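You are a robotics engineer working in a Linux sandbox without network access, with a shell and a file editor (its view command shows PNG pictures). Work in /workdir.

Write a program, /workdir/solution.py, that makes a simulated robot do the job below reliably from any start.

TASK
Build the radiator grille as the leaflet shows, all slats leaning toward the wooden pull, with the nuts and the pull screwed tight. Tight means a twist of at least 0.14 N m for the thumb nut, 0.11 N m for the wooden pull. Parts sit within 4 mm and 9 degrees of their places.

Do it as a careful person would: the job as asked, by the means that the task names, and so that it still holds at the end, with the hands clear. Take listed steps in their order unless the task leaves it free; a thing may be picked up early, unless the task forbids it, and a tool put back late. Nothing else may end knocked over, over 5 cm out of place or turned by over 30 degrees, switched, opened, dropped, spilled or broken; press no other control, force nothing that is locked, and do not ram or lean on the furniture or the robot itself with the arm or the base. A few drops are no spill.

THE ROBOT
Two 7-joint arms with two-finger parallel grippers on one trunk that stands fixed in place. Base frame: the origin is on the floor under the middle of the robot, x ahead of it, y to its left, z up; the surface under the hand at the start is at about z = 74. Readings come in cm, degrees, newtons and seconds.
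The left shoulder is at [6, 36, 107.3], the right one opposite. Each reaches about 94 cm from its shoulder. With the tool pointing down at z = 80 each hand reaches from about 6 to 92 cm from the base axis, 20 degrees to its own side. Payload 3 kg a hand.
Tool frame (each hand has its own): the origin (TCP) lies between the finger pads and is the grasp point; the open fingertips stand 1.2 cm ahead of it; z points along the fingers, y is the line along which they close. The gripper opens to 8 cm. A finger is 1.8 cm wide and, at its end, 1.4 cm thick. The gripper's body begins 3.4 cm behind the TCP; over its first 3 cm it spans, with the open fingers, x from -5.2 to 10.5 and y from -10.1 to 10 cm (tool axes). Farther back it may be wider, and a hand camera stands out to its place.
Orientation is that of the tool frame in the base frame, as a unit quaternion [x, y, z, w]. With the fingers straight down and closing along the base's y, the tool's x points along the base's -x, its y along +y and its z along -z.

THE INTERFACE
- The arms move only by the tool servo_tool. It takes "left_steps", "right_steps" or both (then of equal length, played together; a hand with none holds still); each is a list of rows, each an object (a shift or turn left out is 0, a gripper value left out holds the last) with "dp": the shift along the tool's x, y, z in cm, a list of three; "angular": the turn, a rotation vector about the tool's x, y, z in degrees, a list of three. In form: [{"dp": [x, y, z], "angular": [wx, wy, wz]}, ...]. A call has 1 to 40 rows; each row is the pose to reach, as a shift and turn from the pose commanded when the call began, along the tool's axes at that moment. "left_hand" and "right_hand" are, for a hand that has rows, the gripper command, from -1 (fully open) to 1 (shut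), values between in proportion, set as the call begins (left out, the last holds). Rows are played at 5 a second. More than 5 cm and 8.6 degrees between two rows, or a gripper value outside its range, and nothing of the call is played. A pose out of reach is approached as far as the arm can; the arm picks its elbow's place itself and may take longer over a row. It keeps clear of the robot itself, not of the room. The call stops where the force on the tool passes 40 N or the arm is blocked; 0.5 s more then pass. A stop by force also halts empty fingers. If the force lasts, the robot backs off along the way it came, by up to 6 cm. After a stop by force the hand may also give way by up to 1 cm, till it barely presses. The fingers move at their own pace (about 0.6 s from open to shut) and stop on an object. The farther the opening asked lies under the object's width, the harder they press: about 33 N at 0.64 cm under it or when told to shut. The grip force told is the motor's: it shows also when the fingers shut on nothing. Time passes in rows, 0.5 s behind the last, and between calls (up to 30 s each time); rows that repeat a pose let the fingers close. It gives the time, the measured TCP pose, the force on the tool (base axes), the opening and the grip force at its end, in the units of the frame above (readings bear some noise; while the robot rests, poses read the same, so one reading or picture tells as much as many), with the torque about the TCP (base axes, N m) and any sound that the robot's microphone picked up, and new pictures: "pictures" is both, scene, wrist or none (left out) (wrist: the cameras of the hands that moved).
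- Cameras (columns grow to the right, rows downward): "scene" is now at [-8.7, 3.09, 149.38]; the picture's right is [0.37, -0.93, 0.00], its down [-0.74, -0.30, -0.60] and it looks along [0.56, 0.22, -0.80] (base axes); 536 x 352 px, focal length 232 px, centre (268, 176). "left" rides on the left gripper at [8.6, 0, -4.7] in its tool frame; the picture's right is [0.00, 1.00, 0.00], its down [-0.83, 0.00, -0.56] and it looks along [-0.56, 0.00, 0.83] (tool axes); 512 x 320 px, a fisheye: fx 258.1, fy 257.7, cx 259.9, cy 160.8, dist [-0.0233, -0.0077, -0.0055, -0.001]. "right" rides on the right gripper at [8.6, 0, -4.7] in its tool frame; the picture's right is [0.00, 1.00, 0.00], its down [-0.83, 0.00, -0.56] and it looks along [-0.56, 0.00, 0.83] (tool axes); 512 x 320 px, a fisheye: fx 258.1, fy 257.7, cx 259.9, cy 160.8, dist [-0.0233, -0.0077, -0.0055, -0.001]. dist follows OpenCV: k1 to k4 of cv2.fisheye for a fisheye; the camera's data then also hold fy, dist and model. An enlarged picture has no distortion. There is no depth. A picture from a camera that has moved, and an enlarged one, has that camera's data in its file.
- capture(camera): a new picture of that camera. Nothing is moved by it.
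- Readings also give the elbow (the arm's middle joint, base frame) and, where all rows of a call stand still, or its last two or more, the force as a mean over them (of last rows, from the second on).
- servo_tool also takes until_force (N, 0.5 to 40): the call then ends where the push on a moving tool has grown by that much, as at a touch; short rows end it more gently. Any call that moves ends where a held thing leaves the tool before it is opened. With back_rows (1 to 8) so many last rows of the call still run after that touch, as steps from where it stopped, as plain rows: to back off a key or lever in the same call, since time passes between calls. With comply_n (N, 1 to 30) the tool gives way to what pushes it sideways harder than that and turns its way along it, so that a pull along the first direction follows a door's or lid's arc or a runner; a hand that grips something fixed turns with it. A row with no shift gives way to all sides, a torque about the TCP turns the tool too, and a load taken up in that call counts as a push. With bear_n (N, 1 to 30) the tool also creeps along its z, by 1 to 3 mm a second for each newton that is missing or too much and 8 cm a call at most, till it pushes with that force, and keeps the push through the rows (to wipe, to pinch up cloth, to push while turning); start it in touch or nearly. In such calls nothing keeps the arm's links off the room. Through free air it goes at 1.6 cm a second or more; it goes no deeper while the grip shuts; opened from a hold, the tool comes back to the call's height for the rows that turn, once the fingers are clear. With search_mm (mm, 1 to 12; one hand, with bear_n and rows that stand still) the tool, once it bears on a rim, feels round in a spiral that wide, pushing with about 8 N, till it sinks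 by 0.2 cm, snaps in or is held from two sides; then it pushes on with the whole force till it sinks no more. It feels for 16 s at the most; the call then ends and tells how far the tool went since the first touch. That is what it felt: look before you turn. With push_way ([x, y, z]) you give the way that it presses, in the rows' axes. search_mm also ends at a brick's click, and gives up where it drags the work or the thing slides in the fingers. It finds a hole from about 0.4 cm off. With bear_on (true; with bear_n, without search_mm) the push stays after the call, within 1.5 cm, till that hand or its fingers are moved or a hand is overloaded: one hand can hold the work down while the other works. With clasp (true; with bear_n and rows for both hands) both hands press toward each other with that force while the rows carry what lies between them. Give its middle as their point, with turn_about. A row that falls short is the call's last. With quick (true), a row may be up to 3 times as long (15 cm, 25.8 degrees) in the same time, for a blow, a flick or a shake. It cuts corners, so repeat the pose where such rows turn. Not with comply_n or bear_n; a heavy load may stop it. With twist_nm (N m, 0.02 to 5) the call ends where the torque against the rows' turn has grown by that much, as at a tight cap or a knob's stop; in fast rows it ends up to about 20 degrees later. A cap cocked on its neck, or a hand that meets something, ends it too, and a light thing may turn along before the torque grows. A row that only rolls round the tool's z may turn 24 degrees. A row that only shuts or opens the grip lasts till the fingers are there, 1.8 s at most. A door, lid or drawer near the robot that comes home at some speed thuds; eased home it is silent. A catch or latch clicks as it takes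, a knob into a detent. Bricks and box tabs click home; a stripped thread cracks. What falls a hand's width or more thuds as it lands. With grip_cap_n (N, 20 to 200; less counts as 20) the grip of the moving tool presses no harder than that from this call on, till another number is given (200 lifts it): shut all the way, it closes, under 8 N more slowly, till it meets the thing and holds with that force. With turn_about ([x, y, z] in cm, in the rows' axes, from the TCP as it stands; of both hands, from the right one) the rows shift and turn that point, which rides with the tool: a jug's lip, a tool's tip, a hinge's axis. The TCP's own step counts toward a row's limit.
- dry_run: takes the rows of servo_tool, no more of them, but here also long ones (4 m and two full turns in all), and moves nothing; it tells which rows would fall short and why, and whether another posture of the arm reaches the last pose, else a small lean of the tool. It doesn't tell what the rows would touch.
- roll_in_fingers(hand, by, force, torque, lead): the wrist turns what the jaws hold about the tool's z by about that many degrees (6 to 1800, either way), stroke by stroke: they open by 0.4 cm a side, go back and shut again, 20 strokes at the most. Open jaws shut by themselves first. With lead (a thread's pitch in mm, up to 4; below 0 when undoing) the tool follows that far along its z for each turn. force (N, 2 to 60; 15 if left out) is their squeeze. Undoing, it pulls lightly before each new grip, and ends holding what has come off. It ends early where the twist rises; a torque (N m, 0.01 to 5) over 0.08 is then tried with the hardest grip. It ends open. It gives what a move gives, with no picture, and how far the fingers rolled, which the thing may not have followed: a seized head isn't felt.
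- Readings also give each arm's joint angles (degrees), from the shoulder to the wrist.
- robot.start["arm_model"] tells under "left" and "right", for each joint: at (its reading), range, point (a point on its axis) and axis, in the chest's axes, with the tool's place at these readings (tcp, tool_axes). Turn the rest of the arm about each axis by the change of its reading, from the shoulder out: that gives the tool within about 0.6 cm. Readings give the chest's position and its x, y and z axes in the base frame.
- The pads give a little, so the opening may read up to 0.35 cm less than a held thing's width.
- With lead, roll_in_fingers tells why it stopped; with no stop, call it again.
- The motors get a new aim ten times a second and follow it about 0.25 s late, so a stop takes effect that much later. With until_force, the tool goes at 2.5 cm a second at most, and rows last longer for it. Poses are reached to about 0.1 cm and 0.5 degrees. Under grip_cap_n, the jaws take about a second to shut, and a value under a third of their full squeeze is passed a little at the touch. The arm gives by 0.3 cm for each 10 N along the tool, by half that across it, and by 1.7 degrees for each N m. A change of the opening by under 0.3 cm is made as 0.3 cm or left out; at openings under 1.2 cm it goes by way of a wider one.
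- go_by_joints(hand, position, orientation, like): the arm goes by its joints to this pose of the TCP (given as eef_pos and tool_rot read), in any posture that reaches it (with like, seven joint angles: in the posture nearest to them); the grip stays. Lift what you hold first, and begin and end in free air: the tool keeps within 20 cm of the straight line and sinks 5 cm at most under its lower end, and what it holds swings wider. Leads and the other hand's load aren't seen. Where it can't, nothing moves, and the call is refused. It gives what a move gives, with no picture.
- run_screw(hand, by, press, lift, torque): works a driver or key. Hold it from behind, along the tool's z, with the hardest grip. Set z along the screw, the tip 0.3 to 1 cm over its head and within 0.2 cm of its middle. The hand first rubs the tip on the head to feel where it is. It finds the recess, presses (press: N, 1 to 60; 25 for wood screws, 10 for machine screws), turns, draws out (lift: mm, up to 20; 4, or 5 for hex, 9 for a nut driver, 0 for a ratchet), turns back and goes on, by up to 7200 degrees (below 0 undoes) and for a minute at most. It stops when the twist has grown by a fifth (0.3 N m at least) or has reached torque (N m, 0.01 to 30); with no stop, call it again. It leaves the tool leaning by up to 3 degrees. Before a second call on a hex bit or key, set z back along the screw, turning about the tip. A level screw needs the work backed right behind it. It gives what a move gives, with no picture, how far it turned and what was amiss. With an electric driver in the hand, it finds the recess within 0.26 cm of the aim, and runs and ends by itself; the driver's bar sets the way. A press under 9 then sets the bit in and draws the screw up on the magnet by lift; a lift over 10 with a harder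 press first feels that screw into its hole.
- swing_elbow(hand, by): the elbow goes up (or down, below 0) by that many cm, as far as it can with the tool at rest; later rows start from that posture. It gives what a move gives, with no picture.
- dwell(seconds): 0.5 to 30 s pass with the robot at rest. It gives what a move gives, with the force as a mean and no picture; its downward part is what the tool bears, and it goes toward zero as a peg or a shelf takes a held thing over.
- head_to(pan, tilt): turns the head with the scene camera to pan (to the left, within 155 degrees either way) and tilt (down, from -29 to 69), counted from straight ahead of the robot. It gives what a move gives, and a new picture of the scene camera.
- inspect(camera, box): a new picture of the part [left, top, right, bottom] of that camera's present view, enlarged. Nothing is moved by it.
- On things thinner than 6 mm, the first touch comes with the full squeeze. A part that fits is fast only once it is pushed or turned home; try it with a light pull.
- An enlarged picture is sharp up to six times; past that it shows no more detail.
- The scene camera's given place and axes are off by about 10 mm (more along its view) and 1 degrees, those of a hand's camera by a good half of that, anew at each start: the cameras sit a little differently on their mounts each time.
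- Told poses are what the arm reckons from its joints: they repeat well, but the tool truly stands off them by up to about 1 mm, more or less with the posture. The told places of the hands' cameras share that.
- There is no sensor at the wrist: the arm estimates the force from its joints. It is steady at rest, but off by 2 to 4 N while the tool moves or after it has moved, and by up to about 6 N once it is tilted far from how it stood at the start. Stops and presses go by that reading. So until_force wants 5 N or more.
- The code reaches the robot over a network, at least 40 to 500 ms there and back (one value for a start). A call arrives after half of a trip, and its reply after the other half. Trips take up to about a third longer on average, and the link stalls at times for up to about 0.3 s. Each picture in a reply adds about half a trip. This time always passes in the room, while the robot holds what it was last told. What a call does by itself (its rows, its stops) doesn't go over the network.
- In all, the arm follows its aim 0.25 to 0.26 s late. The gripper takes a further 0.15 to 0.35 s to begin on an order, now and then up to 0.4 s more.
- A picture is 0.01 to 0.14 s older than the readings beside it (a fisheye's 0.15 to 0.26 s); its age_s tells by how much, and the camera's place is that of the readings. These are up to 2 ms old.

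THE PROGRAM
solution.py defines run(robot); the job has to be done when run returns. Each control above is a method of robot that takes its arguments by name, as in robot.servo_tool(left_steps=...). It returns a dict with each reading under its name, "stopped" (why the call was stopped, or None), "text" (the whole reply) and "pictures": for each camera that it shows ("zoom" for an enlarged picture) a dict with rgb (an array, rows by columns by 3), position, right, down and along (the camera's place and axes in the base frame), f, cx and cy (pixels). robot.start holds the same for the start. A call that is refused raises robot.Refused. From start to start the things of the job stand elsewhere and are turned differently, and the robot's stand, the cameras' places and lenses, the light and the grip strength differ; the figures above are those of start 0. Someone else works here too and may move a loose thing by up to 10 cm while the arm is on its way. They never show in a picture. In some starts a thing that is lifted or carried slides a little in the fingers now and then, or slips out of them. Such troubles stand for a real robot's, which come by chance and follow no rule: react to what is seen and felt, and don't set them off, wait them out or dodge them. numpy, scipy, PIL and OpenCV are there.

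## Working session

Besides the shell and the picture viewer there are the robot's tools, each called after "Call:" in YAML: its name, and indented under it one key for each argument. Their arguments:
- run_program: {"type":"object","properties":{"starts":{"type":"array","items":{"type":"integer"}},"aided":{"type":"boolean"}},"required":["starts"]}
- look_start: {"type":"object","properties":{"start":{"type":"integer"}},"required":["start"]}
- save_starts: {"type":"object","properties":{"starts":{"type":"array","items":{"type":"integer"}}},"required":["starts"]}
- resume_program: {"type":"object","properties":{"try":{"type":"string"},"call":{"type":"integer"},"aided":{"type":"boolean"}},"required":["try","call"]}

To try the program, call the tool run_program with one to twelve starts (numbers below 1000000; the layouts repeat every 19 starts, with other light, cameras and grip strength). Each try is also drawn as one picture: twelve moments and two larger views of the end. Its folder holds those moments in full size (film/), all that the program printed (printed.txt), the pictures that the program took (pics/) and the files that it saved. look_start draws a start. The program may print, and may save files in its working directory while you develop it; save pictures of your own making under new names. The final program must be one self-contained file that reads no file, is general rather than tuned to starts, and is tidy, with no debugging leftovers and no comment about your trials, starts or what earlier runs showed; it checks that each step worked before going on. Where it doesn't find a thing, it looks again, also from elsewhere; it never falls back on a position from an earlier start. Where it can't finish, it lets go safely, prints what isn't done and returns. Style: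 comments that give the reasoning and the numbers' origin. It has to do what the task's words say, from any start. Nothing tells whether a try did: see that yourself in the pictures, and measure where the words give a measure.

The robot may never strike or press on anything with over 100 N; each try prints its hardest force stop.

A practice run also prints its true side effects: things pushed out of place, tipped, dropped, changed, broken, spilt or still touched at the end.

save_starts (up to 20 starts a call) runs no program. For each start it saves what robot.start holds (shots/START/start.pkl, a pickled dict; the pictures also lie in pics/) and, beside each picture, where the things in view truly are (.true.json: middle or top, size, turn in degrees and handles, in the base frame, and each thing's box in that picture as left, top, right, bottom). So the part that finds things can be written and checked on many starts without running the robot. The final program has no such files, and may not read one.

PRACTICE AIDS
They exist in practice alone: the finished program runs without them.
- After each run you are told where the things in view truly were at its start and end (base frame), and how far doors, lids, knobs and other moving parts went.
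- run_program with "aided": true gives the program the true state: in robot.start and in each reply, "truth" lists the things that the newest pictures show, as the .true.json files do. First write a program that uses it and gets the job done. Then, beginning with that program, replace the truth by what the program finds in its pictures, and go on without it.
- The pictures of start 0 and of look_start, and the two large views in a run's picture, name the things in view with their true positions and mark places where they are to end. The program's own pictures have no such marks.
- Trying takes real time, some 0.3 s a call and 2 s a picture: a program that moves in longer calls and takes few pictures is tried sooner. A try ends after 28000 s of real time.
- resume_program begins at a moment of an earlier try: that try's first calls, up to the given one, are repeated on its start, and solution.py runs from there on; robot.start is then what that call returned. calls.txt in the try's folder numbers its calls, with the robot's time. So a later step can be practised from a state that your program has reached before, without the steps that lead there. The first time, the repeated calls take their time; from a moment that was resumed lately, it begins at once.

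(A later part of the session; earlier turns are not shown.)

```bash
cd /workdir/dev; cat src/60_fitter.py
```

```text
# ----------------------------------------------------------------------------------------------
# Building the grille
# ----------------------------------------------------------------------------------------------

TORQUES = {"nut": 0.2, "pull": 0.17}  # N m: what the task asks for, and 0.06 for the error of the reading
ONTO_THREAD = 0.42                    # a nut or the pull slips this far onto its stud before the thread takes
STROKE = 170                          # degrees that the hand turns before it takes a new grip
TRIES = 10                            # mishaps in a row before giving up
PRESS = 15.0                          # N that take a bar down over studs that rub
# How far a bar is lowered over its studs before it is looked at. A rail, 3 cm thick, jams if it tips by 4 degrees.
JUST_ON = {"rail": 0.8, "strip": 1.3}
# Where the end of a bar that missed its stud is tried next, along and across: by most of a hole's play at a time.
NUDGES = [(0, 0), (0, 0.15), (0, -0.15), (0.15, 0), (-0.15, 0), (0, 0.3), (0, -0.3)]


def stud_tip(name, seat):
    """How far a part's stud stands out of its seat."""
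    return (PULL_STUD_TOP if name == "pull" else STUD_TOP) - seat.p[2]


class Fitter(Handler):
    def __init__(self, robot):
        super().__init__(robot)
        self.slack = []  # (thing, seat) for what sits on its stud but isn't tight yet

    def free_seats(self, name):
        frame = self.bench.frame
        taken = [frame.pose.local(thing.pose.p)[:2] for thing in self.bench.fitted if thing.name == name]
        return [seat for seat in SEATS[name] if all(np.linalg.norm(seat.p[:2] - spot) > 1 for spot in taken)]

    def next_seats(self):
        """The kind of part whose turn it is and the seats that it may go to, or nothing when all are in."""
        for name in SEATS:
            seats = self.free_seats(name)
            if seats:
                return name, seats[:1] if name == "slat" else seats
        return ()

    def build(self):
        self.find_the_work()
        mishaps = 0
        while self.slack or self.next_seats():
            try:
                if mishaps:
                    self.recover()
                if self.slack:
                    self.tighten()
                elif self.next_seats():
                    self.fit_part(*self.next_seats())
                mishaps = 0
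                if sum(t.name in ("slat",) for t in self.bench.fitted) in (0, 5, 11): dump(self, "s%d.pkl" % self.body.calls)  #DBG
            except Trouble as trouble:
                mishaps += 1
                log("TROUBLE", self.body.clock, trouble); dump(self, "t%d.pkl" % self.body.calls); [arm.look() for arm in self.body.arms if arm.aim.p[2] < 110]  #DBG
                if mishaps == TRIES:
                    raise
                print(f"Looking again, as {trouble}.")

    def find_the_work(self):
        for pan, tilt in (14, 50), (0, 45), (30, 50):
            try:
                return self.bench.get_bearings(pan, tilt)
            except Trouble as trouble:
                print(f"Looking from elsewhere, as {trouble}.")
        raise Trouble("the work can't be made out")

    def free_hands(self):
        """Opens an empty hand and draws it back; sets down what a hand still holds."""
        for arm in sorted(self.body.arms, key=lambda arm: arm.load is not None):
            if arm.load is not None and arm.opening > 0.25:
                self.set_down(arm)
            elif arm.aim.apart(arm.home)[0] > 1:
                arm.load = None
                if arm.opening > 0.25:
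                    arm.set_opening(min(arm.opening + 0.8, 8))
                arm.slide(arm.aim.moved(z=-3))
            arm.park()

    def recover(self):
        """Frees the hands and looks where things are. The part may have got into its place after all."""
        bench, thing = self.bench, self.piece
        self.free_hands()
        if self.slack:
            bench.fitted.remove(self.slack.pop()[0])
        views, found = bench.survey(thing), thing.pose
        name, seats = self.next_seats()
        for seat, same in product(seats, SYMMETRY[name]) if thing.name == name and views else ():
            place, lying = bench.frame.pose @ seat, found @ same
            thread = stud_tip(name, seat) - ONTO_THREAD if name in TORQUES else 0.0
            height = place.local(lying.p)[2].clip(0, thread)
            if np.less(place.moved(z=height).apart(lying), (0.8, 20)).all():
                # What is well down on its thread mustn't be lifted, whatever the closer check makes of it.
                if self.sits(views, thing, seat.shifted(height * Z)) or height < thread / 2 and thing in bench.loose:
                    log("counted in", name, height)  #DBG
                    thing.pose = place  # how many turns it has left isn't known, so none is made without feeling
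                    return self.count_in(thing, seat)
                thing.pose = found

    def count_in(self, thing, seat):
        self.bench.forget(thing)
        self.bench.fitted.append(thing)
        if thing.name in TORQUES:
            self.slack.append((thing, seat))

    def fit_part(self, name, seats):
        arm, seat = self.fetch(name, seats)
        thing, frame = arm.load, self.bench.frame
        arm.travel(above(frame.pose @ seat @ arm.grip.pose), frame.pose @ seat @ arm.grip.pose)
        self.look_at_load(arm, grille=True)
        put = self.into_slots if name == "slat" else self.onto_thread if name in TORQUES else self.over_studs
        height = put(arm, seat)
        self.let_go(arm)
        if name == "strip":
            self.press_far_end(arm, seat)
        self.confirm(arm, thing, seat.shifted(height * Z))
        self.count_in(thing, seat)

    def into_slots(self, arm, seat):
        """Slides a slat in along its lean, as far as the fingers have room; the last bit it slides by itself."""
        bench, slat = self.bench, arm.load
        for attempt in range(3):
            goal = bench.frame.pose @ seat @ arm.hold.inverse()
            early = next((back for back in np.arange(0.1, 1.0, 0.1)
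                          if bench.clearance(goal.moved(z=-back), arm.grip.opening, [slat]) > 0.3), 1.0)
            arm.slide(goal.moved(z=-3.4))
            short = arm.feel(goal.moved(z=-early), TOUCH, 0.3)
            log("  early", early, "short", short)  #DBG
            if short < 0.25:
                return 0.0
            arm.slide(goal.moved(z=-6))
            self.look_at_load(arm, grille=True)
        raise Trouble(f"the slat stays {short:.1f} cm short of its place")

    def over_studs(self, arm, seat):
        """Lowers a rail or a strip over its two studs."""
        frame, bar, tip = self.bench.frame, arm.load, stud_tip(arm.load.name, seat)
        missed, aside, ahead = np.ones(2, bool), np.zeros(2), 0.0
        for along, across in NUDGES:
            if missed.all():
                ahead = along
            elif along:  # with one end on, the other can be off only across
                continue
            aside[missed] = across
            nudge = flat(ahead, aside.mean(), 0, heading((2 * STUD_X, aside[0] - aside[1])))
            goal = frame.pose @ seat @ nudge @ arm.hold.inverse()
            arm.slide(goal.shifted((tip + 0.6) * Z))
            arm.feel(goal.shifted((tip - JUST_ON[bar.name]) * Z), TOUCH, 0.2)
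            # An end that misses its stud tips the bar in the fingers with too little force to be felt, and
            # farther down the other end would jam. So there is a look when it is just on.
            self.look_at_load(arm)
            ends = bar.pose.at([(STUD_X, 0, 0), (-STUD_X, 0, 0)])[:, 2] - TABLE - STUD_TOP
            log("  ends", ends, arm.force)  #DBG
            missed = ends > -0.5 * JUST_ON[bar.name]
            if not missed.any():
                break
            arm.slide(arm.aim.shifted(3 * Z), 1.0)
            self.look_at_load(arm, grille=True)
        else:
            raise Trouble(f"the {bar.name} doesn't go onto its studs")
        for _ in range(4):
            arm.feel(goal.shifted(-0.3 * Z), PRESS, 0.3)
            log("  short", arm.pose.p[2] - goal.p[2], arm.force)  #DBG
            if arm.pose.p[2] - goal.p[2] < 0.3:
                break
            # It rubs. Shrinking circles leave the frame with its studs in the middle of the holes.
            self.spiral(arm, np.linspace(0.25, 0.05, 16))
        return 0.0

    def press_far_end(self, arm, seat):
        """A strip is held near one end, and is light enough for the other to stay hanging on its stud."""
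        goal = self.bench.frame.pose @ seat @ from_above(12, STRIP_HEIGHT + TIP)
        arm.travel(above(goal), goal)
        arm.slide(goal.moved(z=-1.5), opening=0)
        arm.feel(goal.moved(z=0.3), 10, 0.3)
        log("  pressed", arm.pose.p[2] - goal.p[2], arm.force)  #DBG

    def onto_thread(self, arm, seat):
        """Sets a nut or the pull on its stud. Returns how far above its seat it is then."""
        name = arm.load.name
        tip = stud_tip(name, seat)
        goal = self.bench.frame.pose @ seat.shifted((tip - ONTO_THREAD) * Z) @ arm.hold.inverse()
        arm.slide(goal.shifted(Z))
        for reach in 0.2, 0.3, 0.4, 0.5:
            arm.feel(goal.shifted(-0.4 * Z), TOUCH, 0.15)
            short = arm.pose.p[2] - goal.p[2]
            log("  short", short, arm.force)  #DBG
            # Heights are known to about a millimetre, so in doubt it feels round for the hole once.
            if short < (0.08 if reach == 0.2 else ONTO_THREAD / 2):
                return tip - ONTO_THREAD
            self.spiral(arm, np.r_[np.linspace(0.08, reach, 16), np.linspace(reach, 0.05, 8)], press=0.15)
        raise Trouble(f"the {name} doesn't go onto its stud")

    @staticmethod
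    def spiral(arm, radii, press=0.0):
        """Circles about the tool's axis, 8 rows a round. The arm gives 0.15 cm for a press of 5 N."""
        middle, angles = arm.aim, np.arange(len(radii)) * np.pi / 4
        arm.servo([*(middle.moved(r * np.cos(a), r * np.sin(a), press) for r, a in zip(radii, angles)), middle])

    def confirm(self, arm, thing, seat):
        """Looks whether a part that has been let go is in its seat."""
        arm.slide(above(arm.aim).moved(x=2))
        thing.pose = self.bench.frame.pose @ seat
        views = [arm.look(corners_of([thing], 7) if thing.name in TORQUES else None)]
        # The height of a bar's ends shows only from the side, a slat's from the side that it leans away from.
        # A second view also settles any doubt about a nut or the pull.
        if thing.name in BARS or not self.sits(views, thing, seat):
            yaw = self.bench.frame.pose.yaw if thing.name == "slat" else wrap(self.bench.frame.pose.yaw + 90, 180)
            arm.travel(arm.viewpoint(thing.pose.p, 22, yaw, 0))
            if not self.sits([*views, arm.look()], thing, seat):
                raise Trouble(f"the {thing.name} doesn't sit in its place")

    def sits(self, views, thing, seat):
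        """Whether the views show a part within the 4 mm and, by a margin, the 9 degrees that are allowed."""
        bench = self.bench
        thing.pose = bench.frame.pose @ seat
        fit(views, [bench.grille(thing)], bench.things, reaches=ROUGH)
        place = bench.frame.pose @ seat
        share, = fit(views, [Group([thing], FREE / 10)], bench.others(thing))
        if share < 0.85 and len(views) > 1:  # it may have stuck on its way in, at one end or both
            stuck = [place.moved(z=up).turned(Y, tilt * up) for up in (0.5, 1.0, 2.0) for tilt in (0, -3, 3)]
            share = best_fit(views, thing, [thing.pose, *stuck], FREE / 5, bench.others(thing))
        offsets = place.local(thing.spine) - thing.shape.spine
        if thing.name in TORQUES:  # a stud keeps it more nearly centred than the pictures tell, and it can't be too low
            offsets = np.c_[offsets[:, :2] / 2, offsets[:, 2].clip(0)]
        off = np.linalg.norm(offsets, axis=1).max()
        log("  confirm", len(views), share, bench.frame.pose.local(thing.pose.p) - seat.p, place.apart(thing.pose)[1], "off", off)  #DBG
        if share < (MATCH if len(views) > 1 else 0.85) or off > 0.38 or place.apart(thing.pose)[1] > 6:
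            return False
        thing.pose = place
        return True

    def plan_strokes(self, arm, goal, opening):
        """The tool's pose in the middle of the widest stroke that there is room for, and that stroke's angle."""
        joints, cost = arm.plan([above(goal), goal])
        if cost == np.inf:
            raise Trouble(f"the {arm.side} hand can't reach {goal.p.round()}")
        # The servo shares a roll among the joints, which swings the elbow by about 0.08 cm a degree.
        elbow_room = self.body.room.gaps(arm.balls(joints).centres[Chain.ELBOW], Chain.RADII[Chain.ELBOW]).min()
        widest = np.clip(2 * (elbow_room - 2) / 0.08, 60, STROKE) // 10
        # Turns that leave the last joint 40 degrees short of its ends, the middle of its range first.
        turns = arm.chain.roll_sense * (arm.chain.limits[6].mean() - joints[6]) + np.arange(-120, 121, 10)
        low_things = self.bench.others(*self.body.room.leaflets)
        free = np.array([self.bench.clearance(goal.turned(Z, angle), opening, low_things) > 0.3 for angle in turns])
        for steps in range(int(widest), 2, -1):
            for first in sorted(range(len(turns) - steps), key=lambda k: abs(2 * k + steps - len(turns))):
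                middle = goal.turned(Z, turns[first] + 5 * steps)
                if free[first:first + steps + 1].all() and arm.plan([above(middle), middle])[1] < np.inf:
                    return middle, 10.0 * steps
        raise Trouble("there is no room to turn the hand")

    def tighten(self):
        """Spins a nut or the pull down in long strokes, and has the robot feel its way through the last turn."""
        (thing, seat), = self.slack
        frame, (grip,) = self.bench.frame, GRIPS[thing.name]
        ways = [(*self.easiest(arm, thing, frame.pose @ seat, grip), arm) for arm in self.body.arms]
        *_, place, arm = least((effort - 3 * (arm.pose.p[2] < 110), place, arm) for effort, place, arm in ways)  # one may be there
        # The pads are long enough for the whole way down, so every stroke starts at the same height.
        goal = (place @ grip.pose).shifted(0.1 * Z)
        middle, stroke = self.plan_strokes(arm, goal, grip.opening + 0.5)
        arm.other.park()
        arm.travel(above(middle), middle)
        arm.set_opening(grip.opening)
        arm.slide(middle.moved(z=-3))
        if arm.feel(middle, TOUCH) > 0.3:
            raise Trouble(f"the fingers met something on the way down to the {thing.name}")
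        start, pitch = middle.turned(Z, -stroke / 2), THREAD_MM / 10
        turns = (frame.pose.local(thing.pose.p)[2] - seat.p[2]) / pitch
        log("  turns", turns, "stroke", stroke, self.body.clock)  #DBG
        for _ in range(int((min(turns, 6) - 1) * 360 / stroke)):
            arm.roll_to(start)
            arm.set_opening(0)
            if arm.opening < grip.width / 2:
                raise Trouble(f"the fingers shut to {arm.opening} cm: the {thing.name} isn't on its stud")
            arm.roll(stroke, pitch * stroke / 360)
            thing.pose = thing.pose.moved(z=-pitch * stroke / 360)
            arm.set_opening(grip.opening)
        for _ in range(int(8 * 360 / stroke)):
            arm.roll_to(start)
            arm.slide(start)
            reply = self.body.call("roll_in_fingers", hand=arm.side, by=stroke, force=15,
                                   torque=TORQUES[thing.name], lead=THREAD_MM)
            arm.aim = arm.pose
            self.body.trace("   rolled", arm.pose.p, arm.joints, reply["stopped"])  #DBG
            if "rose to the torque" in reply["text"]:
                break
            if reply["stopped"]:
                raise Trouble(reply["stopped"])
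        else:
            raise Trouble(f"the {thing.name} doesn't get tight")
        arm.grip = grip
        self.let_go(arm)
        self.confirm(arm, thing, seat)
        self.slack.clear()

    def undone(self):
        counts = {name: len(self.free_seats(name)) for name in SEATS}
        return [*(f"tightening the {thing.name}" for thing, _ in self.slack),
                *(f"fitting {count} x {name}" for name, count in counts.items() if count)]


def run(robot):
    fitter = Fitter(robot)
    try:
        fitter.build()
    except Trouble as trouble:
        print(f"Giving up, as {trouble}. Not done: {', '.join(fitter.undone())}.")
    else:
        print("The grille is built; the nuts and the pull are tight.")
    with suppress(Trouble):
        fitter.free_hands()
    print("clock", fitter.body.clock, "calls", fitter.body.calls)  #DBG
```

```bash
cd /workdir/dev; cat src/30_arm.py src/35_body.py
```

```text
# ----------------------------------------------------------------------------------------------
# Kinematics. The robot keeps its arms off itself but not off the room, so postures are chosen here.
# ----------------------------------------------------------------------------------------------

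def spins(axis, degrees):
    """Rotation matrices about one axis for an array of angles."""
    K, angles = np.cross(np.eye(3), axis), np.radians(degrees)[..., None, None]
    return np.eye(3) + np.sin(angles) * K + (1 - np.cos(angles)) * (K @ K)


def apply(R, v):
    return np.einsum("...ij,...j->...i", R, v)


def angle_about(axis, a, b):
    """The turn about an axis that carries a round to b."""
    return np.degrees(np.arctan2(np.cross(a, b) @ axis, (a * b).sum(-1) - (a @ axis) * (b @ axis)))


def two_turns(outer, inner, a, b, branch):
    """The turns about two axes at right angles that carry a to b; NaN where there are none."""
    on_outer, on_inner = b @ outer, a @ inner
    across = branch * np.sqrt((b * b).sum(-1) - on_outer ** 2 - on_inner ** 2)
    between = np.outer(on_outer, outer) + np.outer(on_inner, inner) + np.outer(across, np.cross(outer, inner))
    return angle_about(outer, between, b), angle_about(inner, a, between)


class Chain:
    """An arm's joints, from robot.start["arm_model"]."""

    # Balls that cover the hand, in the tool's axes: fingers, both ends of the body, camera, flange.
    HAND = np.array([(0, 3, -1.5, 3.5), (0, -3, -1.5, 3.5), (-1, 6.5, -7, 5), (-1, -6.5, -7, 5),
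                     (8.6, 0, -5.5, 2.7), (0, 0, -13.5, 6.5)])
    RADII = np.r_[7, 7, 7, 7, 6.5, 6.5, 6.5, 6.5, 5, 5, 6, HAND[:, 3]]
    ARM, ELBOW = slice(0, 11), slice(3, 8)  # which of the balls cover what

    def __init__(self, start, side):
        model, chest = start["arm_model"][side], np.array(start["chest position"])
        self.rest, self.limits = np.array(model["at"], float), np.array(model["range"], float)
        self.points, self.axes = model["point"] + chest, unit(np.array(model["axis"], float))
        self.tool = Pose(model["tcp"] + chest, Rotation.from_matrix(np.transpose(model["tool_axes"])).as_matrix())
        self.inward = -1 if side == "left" else 1
        self.roll_sense = np.sign(self.axes[6] @ self.tool.R[:, 2])  # the arms mirror each other

    def forward(self, joints):
        """For rows of joint angles: the tool's position and rotation, and the balls that cover the arm."""
        R, p, points, axes = np.tile(np.eye(3), (len(joints), 1, 1)), np.zeros((len(joints), 3)), [], []
        for point, axis, angles in zip(self.points, self.axes, (joints - self.rest).T):
            points.append(R @ point + p)
            axes.append(R @ axis)
            R = R @ spins(axis, angles)
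            p = points[-1] - R @ point
        p, R = R @ self.tool.p + p, R @ self.tool.R
        shoulder, upper, elbow, wrist = points[1:5]
        back = axes[4] * np.sign(((elbow - wrist) * axes[4]).sum(1, keepdims=True))
        bulge = wrist + 8 * self.inward * axes[5]  # the forearm passes the wrist on the robot's side
        balls = [shoulder + 6.5 * axes[1], shoulder - 6.5 * axes[1], (shoulder + upper) / 2, upper,
                 elbow + 6 * axes[3], elbow - 6 * axes[3], wrist + 36 * back, wrist + 25 * back, bulge + 12 * back,
                 bulge, wrist, *(p + R @ ball for ball in self.HAND[:, :3])]
        return p, R, np.stack(balls, 1)

    @np.errstate(invalid="ignore")
    def postures(self, pose, margin=5):
        """All postures for a pose. With the last joint sampled, the other six follow in closed form."""
        axes, shoulder, elbow, wrist = self.axes, self.points[0], self.points[3], self.points[4]
        grids = np.meshgrid(np.arange(*self.limits[6], 2.0), (-1, 1), (-1, 1), (-1, 1))
        last, bend, wrist_branch, shoulder_branch = (grid.ravel() for grid in grids)
        whole, undo = pose @ self.tool.inverse(), spins(axes[6], self.rest[6] - last)
        R = whole.R @ undo  # what the first six joints have to do together
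        reach = whole.at(undo @ (wrist - self.points[6]) + self.points[6]) - shoulder
        lower, upper = wrist - elbow, shoulder - elbow
        cosine = (lower @ lower + upper @ upper - (reach ** 2).sum(1)) / 2 / np.sqrt((lower @ lower) * (upper @ upper))
        q4 = angle_about(axes[3], lower, upper) + bend * np.degrees(np.arccos(cosine))
        q5, q6 = two_turns(axes[4], axes[5], -apply(R.transpose(0, 2, 1), reach), spins(axes[3], -q4) @ upper - lower,
                           wrist_branch)
        R = R @ spins(axes[5], -q6) @ spins(axes[4], -q5) @ spins(axes[3], -q4)
        q1, q2 = two_turns(axes[0], axes[1], axes[2], R @ axes[2], shoulder_branch)
        q3 = angle_about(axes[2], axes[3], spins(axes[1], -q2) @ spins(axes[0], -q1) @ R @ axes[3])
        middle = self.limits.mean(1)
        joints = wrap(np.c_[q1, q2, q3, q4, q5, q6, last - self.rest[6]] + self.rest - middle) + middle
        return joints[self.margins(joints).min(1) > margin]

    def margins(self, joints):
        return np.minimum(joints - self.limits[:, 0], self.limits[:, 1] - joints)


# ----------------------------------------------------------------------------------------------
# Moving the arms and taking pictures
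# ----------------------------------------------------------------------------------------------

class Trouble(Exception):
    """A step didn't work out; the message says what was seen or felt."""


class Refusal(Trouble):
    """The robot wouldn't carry out a call, and nothing has moved."""


TIP = 1.2          # the fingertips stand this far ahead of the TCP
PALM = 3.4         # the gripper's body begins this far behind it
CARRY = 88.0       # at this height of the TCP, hand and load pass well over everything on the bench
BENCH_TOP = TABLE + STUD_TOP  # nothing of the kit stands higher
# The head, and the columns that carry the arms.
TRUNK = Balls([(-14, 0, 150), (-14, 0, 125), *((6, y, z) for y in (-36, 36) for z in (80, 94, 107))],
              [17, 15, 9, 9, 9, 9, 9, 9])


class Room:
    """What stands round the bench. Till the bench's edges have been seen, the room is taken to be tight."""

    def __init__(self):
        self.left, self.front = 59.0, 25.0
        self.leaflets = []

    def gaps(self, centres, radii):
        # A wall runs along the bench's left edge; short of the bench, a window frame stands 8 cm out of it.
        x, y = centres[..., 0], centres[..., 1]
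        gaps = np.minimum(self.left - y, np.hypot((x - self.front + 20).clip(0), (self.left - 8 - y).clip(0)))
        for leaflet in self.leaflets:
            gaps = np.minimum(gaps, leaflet.distance(centres))
        return gaps - radii


def above(pose):
    """The pose drawn back along the tool's z to the carrying height."""
    return pose.moved(z=(CARRY - pose.p[2]) / pose.R[2, 2])


def hand_shape(opening):
    """What the hand hides from its own camera."""
    shape = Shape()
    shape.block((-3.2, 3.2), (-10, 10), (-9, -PALM))
    for side in (-1, 1):
        sections = ((TIP + 0.05, -0.05, 1.5), (-0.9, -0.05, 1.9), (-PALM, 0.6, 2.9))
        shape.solid([(x, side * (opening / 2 + y), z) for z, *ys in sections for y in ys for x in (-1.05, 1.05)])
    return shape


class Arm:
    def __init__(self, body, side):
        self.body, self.side = body, side
        self.sign = 1 if side == "left" else -1
        self.chain = Chain(body.robot.start, side)
        self.mount = Mount(0.7, 0.7)  # the description gives a good half of 10 mm and 1 degree
        self.note(body.robot.start)
        self.aim = self.pose          # the pose last commanded, from which servo rows count
        self.told_camera = self.pose.inverse() @ View(body.robot.start["pictures"][side], self.mount).told
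        self.load = self.grip = None  # the thing in the fingers, and how it was taken
        self.hold = Pose()            # its pose in the tool's axes, as last seen
        # High up before its own shoulder, the arm is out of the way of the other arm and the head's camera.
        self.home = Pose((48, 36 * self.sign, 124), DOWN)
        postures = self.chain.postures(self.home)
        self.at_home = self.balls(postures[np.abs(postures[:, [0, 2, 4, 6]]).sum(1).argmin()])

    def note(self, reply):
        readings = {key[len(self.side) + 1:]: value for key, value in reply.items() if key.startswith(self.side)}
        self.pose = Pose(readings["eef_pos"], Rotation.from_quat(readings["tool_rot"]).as_matrix())
        self.joints = np.array(readings["joint angles"], float)
        self.opening, self.force = readings["grip_width"], np.array(readings["contact_force"])

    @property
    def other(self):
        return self.body.right if self is self.body.left else self.body.left

    def cover(self, joints):
        """For rows of joint angles, the centres and radii of balls that cover the arm and its load."""
        p, R, centres = self.chain.forward(joints)
        if self.load is None:
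            return centres, Chain.RADII
        line = self.hold.at(self.load.shape.along(np.linspace(-0.5, 0.5, 9)))
        return np.concatenate([centres, p[:, None] + line @ R.transpose(0, 2, 1)], 1), np.r_[Chain.RADII, [2] * 9]

    def balls(self, joints=None):
        (centres,), radii = self.cover((self.joints if joints is None else joints)[None])
        return Balls(centres, radii)

    def gaps(self, joints, travelling=False):
        """For rows of joint angles, the least distance from the arm and its load to anything else."""
        centres, radii = self.cover(joints)
        centres, radii = centres[:, 2:], radii[2:]  # the shoulder's two balls stay where they are
        hand = Chain.ARM.stop - 2
        other = self.other.balls() if travelling else self.other.at_home
        gaps = np.minimum(self.body.room.gaps(centres, radii), other.gaps(centres, radii))
        gaps[:, 2:] = np.minimum(gaps[:, 2:], TRUNK.gaps(centres[:, 2:], radii[2:]))
        # Down at the work, the hand's own way is checked part by part (Bench.clearance).
        high = slice(None if travelling else hand)
        gaps[:, high] = np.minimum(gaps[:, high], (centres[..., 2] - radii - BENCH_TOP)[:, high])
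        return gaps[:, high].min(1) if travelling else np.minimum(gaps[:, high].min(1), gaps[:, hand:].min(1) + 3)

    def plan(self, poses, start=None):
        """The best posture for the first of some poses that the tool is to pass on straight lines, and its cost."""
        later, later_costs = None, None
        for pose in reversed(poses):
            joints = self.chain.postures(pose)
            if not len(joints):
                return None, np.inf
            # Near a joint's end the servo swings the elbow about on its own, so ends are shunned;
            # an upright elbow and a plain wrist keep the arm out of the cameras' way.
            gaps = self.gaps(joints)
            costs = (((20 - self.chain.margins(joints)).clip(0) / 8) ** 2).sum(1) + ((6 - gaps).clip(0) / 2) ** 2
            costs += (joints[:, 2] / 60) ** 2 + (joints[:, 4] / 90) ** 2 + np.where(gaps < 0.5, np.inf, 0)
            if later is not None:
                costs += (later_costs + ((joints[:, None] - later) ** 2).sum(2) / 40 ** 2).min(1)
            later, later_costs = joints, costs
        costs = costs / len(poses) + (0 if start is None else np.linalg.norm(joints - start, axis=1) / 150)
        return joints[costs.argmin()], costs.min()

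    def route(self, goal):
        """The postures to pass on the way to the goal posture: go_by_joints turns all joints evenly."""
        def leg_gaps(a, b):
            path = a[:, None] + np.linspace(0, 1, 16)[:, None] * (b - a)[:, None]
            gaps = self.gaps(path.reshape(-1, 7), travelling=True).reshape(len(path), -1)
            # go_by_joints itself wants the tool within 20 cm of the straight line and sinking 5 cm at most.
            p = self.chain.forward(path.reshape(-1, 7))[0].reshape(len(path), -1, 3)
            swing = np.linalg.norm(p - np.linspace(p[:, 0], p[:, -1], 16, axis=1), axis=2).max(1)
            sink = np.minimum(p[:, 0, 2], p[:, -1, 2]) - p[:, :, 2].min(1)
            return np.where((swing < 17) & (sink < 4), gaps.min(1), -np.inf)

        start, goal = self.joints[None], goal[None]
        wanted = min(2.0, self.gaps(np.vstack([start, goal]), travelling=True).min() - 0.3)
        if leg_gaps(start, goal)[0] >= wanted:
            return []
        random = np.random.default_rng(0)
        for scatter in (10, 20, 35):
            vias = start + (goal - start) * random.uniform(0.2, 0.8, (150, 1)) + random.normal(0, scatter, (150, 7))
            vias = vias[self.chain.margins(vias).min(1) > 5]
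            vias = vias[np.minimum(leg_gaps(np.repeat(start, len(vias), 0), vias), leg_gaps(vias, goal)) >= wanted]
            if len(vias):
                lengths = np.linalg.norm(vias - start, axis=1) + np.linalg.norm(vias - goal, axis=1)
                return [vias[lengths.argmin()]]
        raise Trouble(f"the {self.side} arm finds no free way")

    def travel(self, pose, *then):
        """Goes by the joints to a pose in free air, in a posture that also suits the poses that follow."""
        self.rise()
        goal, cost = self.plan([pose, *then], self.joints)
        if cost == np.inf:
            raise Trouble(f"the {self.side} hand can't reach {pose.p.round()}")
        vias = self.route(goal)
        self.body.trace(self.side, "travel", pose.p, "cost", cost, np.array([*vias, goal]).round())  #DBG
        for via in vias:
            self.go(via)
        self.go(goal, pose)

    def go(self, joints, pose=None, halvings=2):
        """One leg of a route. If the robot finds no way, the leg is halved; a short piece can go by the servo."""
        if pose is None:
            (p,), (R,), _ = self.chain.forward(joints[None])
            pose = Pose(p, R)
        try:
            reply = self.body.call("go_by_joints", hand=self.side, position=pose.p.tolist(), like=joints.tolist(),
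                                   orientation=Rotation.from_matrix(pose.R).as_quat().tolist())
        except Refusal:
            log("   refused", halvings, self.joints, joints)  #DBG
            if not halvings:
                return self.slide(pose)
            self.go((self.joints + joints) / 2, None, halvings - 1)
            return self.go(joints, pose, halvings - 1)
        self.aim = self.pose if reply["stopped"] else pose
        if reply["stopped"]:
            raise Trouble(reply["stopped"])

    def servo(self, poses, opening=None, **options):
        """Plays poses as servo rows. Returns why the call was stopped, or None."""
        steps = [self.aim.step_to(pose) for pose in poses]
        options[self.side + "_steps"] = [{"dp": s[:3].tolist(), "angular": np.degrees(s[3:]).tolist()} for s in steps]
        if opening is not None:
            options[self.side + "_hand"] = float(1 - opening / 4)
        start, way = self.aim, steps[-1][:3]
        reply = self.body.call("servo_tool", **options)
        fell_short = "approached as far" in reply["text"]
        self.aim = self.pose if reply["stopped"] or fell_short else poses[-1]
        if "on the row's line" in reply["text"]:  # after a touch, the robot's own aim stays on the line it was given
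            self.aim = start.stepped(steps[-1] * (start.local(self.pose.p) @ way) / (way @ way + 1e-9))
        self.body.trace("   servo", len(poses), self.pose.p, "err", self.pose.p - poses[-1].p, np.degrees(poses[-1].step_to(self.pose)[3:]), "F", self.force, "w", self.opening, reply[self.side + "_gripper_force"])  #DBG
        return reply["stopped"] or ("out of reach" if fell_short else None)

    def line(self, goal, pace):
        """Rows along a straight line that start and end gently, with at most pace cm or 6 degrees between two."""
        distance, angle = self.aim.apart(goal)
        count = int(np.clip(np.ceil(np.pi / 2 * max(distance / pace, angle / 6)), 2, 38))
        step = self.aim.step_to(goal)
        return [self.aim.stepped(step * (1 - np.cos(np.pi * (k + 1) / count)) / 2) for k in range(count)]

    def slide(self, goal, pace=3.0, **options):
        """A straight move through what should be free air."""
        stopped = self.servo(self.line(goal, pace), **options)
        if stopped:
            raise Trouble(stopped)

    def feel(self, goal, force, pace=0.4):
        """A slow straight move that ends at a touch. Returns how many cm short of the goal it ended."""
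        self.servo(self.line(goal, pace), until_force=force)
        return self.pose.apart(goal)[0]

    def roll(self, degrees, advance=0.0, **options):
        """Turns the tool about its z by under half a turn, at the 24 degrees a row that a pure roll may take."""
        count = int(abs(degrees) / 23.5) + 1
        shares = np.arange(1, count + 1) / count
        stopped = self.servo([self.aim.turned(Z, degrees * s).moved(z=advance * s) for s in shares], **options)
        self.body.trace("   roll", round(degrees), self.joints)  #DBG
        if stopped:
            raise Trouble(stopped)
        # Stroke by stroke, the servo may work the elbow sideways.
        if self.body.room.gaps(self.balls().centres[Chain.ELBOW], Chain.RADII[Chain.ELBOW]).min() < 1:
            raise Trouble(f"the {self.side} elbow has come close to the wall")

    def roll_to(self, goal):
        """Rolls back to a pose on the tool's axis, against the way of tightening even after more than half a turn."""
        between = self.aim.inverse() @ goal
        degrees = wrap(between.yaw + 90) - 90
        parts = int(abs(degrees) / 178) + 1
        for _ in range(parts):
            self.roll(degrees / parts, between.p[2] / parts)

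    def set_opening(self, opening):
        self.servo([self.aim], opening)

    def rise(self):
        """Back out to where the arm may travel."""
        if self.aim.p[2] < CARRY - 2.5:
            self.slide(above(self.aim))

    def park(self):
        if self.aim.apart(self.home)[0] > 1:
            self.travel(self.home)

    def viewpoint(self, target, distance, yaw, pitch):
        """A pose from which the camera looks at a point, as near the wished yaw and pitch as the arm reaches."""
        camera = self.told_camera @ self.mount.pose
        choices = []
        for more_yaw, more_pitch in product((0, -20, 20, -45, 45), (0, -15, 15, -30)):
            R = turn(Z, yaw + more_yaw) @ turn(Y, pitch + more_pitch) @ DOWN
            pose = Pose(target - R @ camera.at((0, 0, distance)), R)
            pose.p[2] = max(pose.p[2], CARRY)
            choices.append((self.plan([pose])[1] + (abs(more_yaw) + abs(more_pitch)) / 15, pose))
            if choices[-1][0] < 1.5:
                break
        return least(choices)[1]

    def look(self, points=None):
        """A picture from the hand's camera; with points, enlarged round them."""
        self.body.settle()
        hands = [Thing("hand", hand_shape(arm.opening), arm.pose) for arm in self.body.arms]
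        balls = self.other.balls()
        forearm = Balls(balls.centres[Chain.ARM], balls.radii[Chain.ARM])
        return self.body.picture(self.side, self.mount, [*hands, forearm], points)


class Body:
    """The robot as a whole. Every reply brings both arms' readings up to date."""

    def __init__(self, robot):
        self.robot, self.room = robot, Room()
        self.arms = self.left, self.right = Arm(self, "left"), Arm(self, "right")
        self.mount = Mount(1.2, 1.2)  # the head's camera is off by about 10 mm and 1 degree
        self.whole = {name: View(picture, Mount(0, 0)) for name, picture in robot.start["pictures"].items()}
        self.still = True

    def trace(self, *a):  #DBG
        with open("trace.txt", "a") as f: print(round(getattr(self, "clock", 0)), *a, file=f)  #DBG
    def call(self, name, **arguments):
        self.calls = getattr(self, "calls", 0) + 1  #DBG
        try:
            reply = getattr(self.robot, name)(**arguments)
        except self.robot.Refused as refusal:
            raise Refusal(f"{name} was refused: {refusal}") from None
        for arm in self.arms:
            arm.note(reply)
            if "commanded pose is now the measured" in reply["text"]:
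                arm.aim = arm.pose
            if arm.load is not None:
                arm.load.pose = arm.pose @ arm.hold
        self.still = name == "dwell"
        notes = [l for l in reply["text"].splitlines() if not l.startswith(("left_", "right_", "clock", "chest", "head", "stops so", "left joints", "right joints"))]  #DBG
        self.clock = reply["clock"]  #DBG
        if notes: log("   [%s %.0fs]" % (name, reply["clock"]), " | ".join(notes)[:230])  #DBG
        if "left the tool" in (reply["stopped"] or ""):
            raise Trouble("a part has slipped out of the fingers")
        return reply

    def settle(self):
        """A move returns while the arm still creeps by half a millimetre, and pictures are a quarter second old."""
        if not self.still:
            self.call("dwell", seconds=0.5)

    def picture(self, camera, mount, blockers, points):
        self.calls = getattr(self, "calls", 0) + 1  #DBG
        if points is None:
            return View(self.robot.capture(camera=camera)["pictures"][camera], mount, blockers)
        whole = self.whole[camera]
        if camera != "scene":
            arm = getattr(self, camera)
            whole.told = arm.pose @ arm.told_camera
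        whole.mount = mount
        size = np.array(whole.rgb.shape[1::-1])
        pixels = whole.project(np.asarray(points, float)).clip(0, size)
        half = np.maximum(np.ptp(pixels, axis=0) / 2 + 2, size / 12)  # sharp up to six times
        middle = (pixels.min(0) + pixels.max(0)) / 2
        box = np.r_[(middle - half).clip(0, size), (middle + half).clip(0, size)].round().astype(int)
        return View(self.robot.inspect(camera=camera, box=box.tolist())["pictures"]["zoom"], mount, blockers)

    def aim_head(self, pan, tilt):
        self.whole["scene"] = View(self.call("head_to", pan=pan, tilt=tilt)["pictures"]["scene"], self.mount)

    def look(self, points):
        """An enlarged picture of some points from the head's camera."""
        self.settle()
        return self.picture("scene", self.mount, [arm.balls() for arm in self.arms], points)
```

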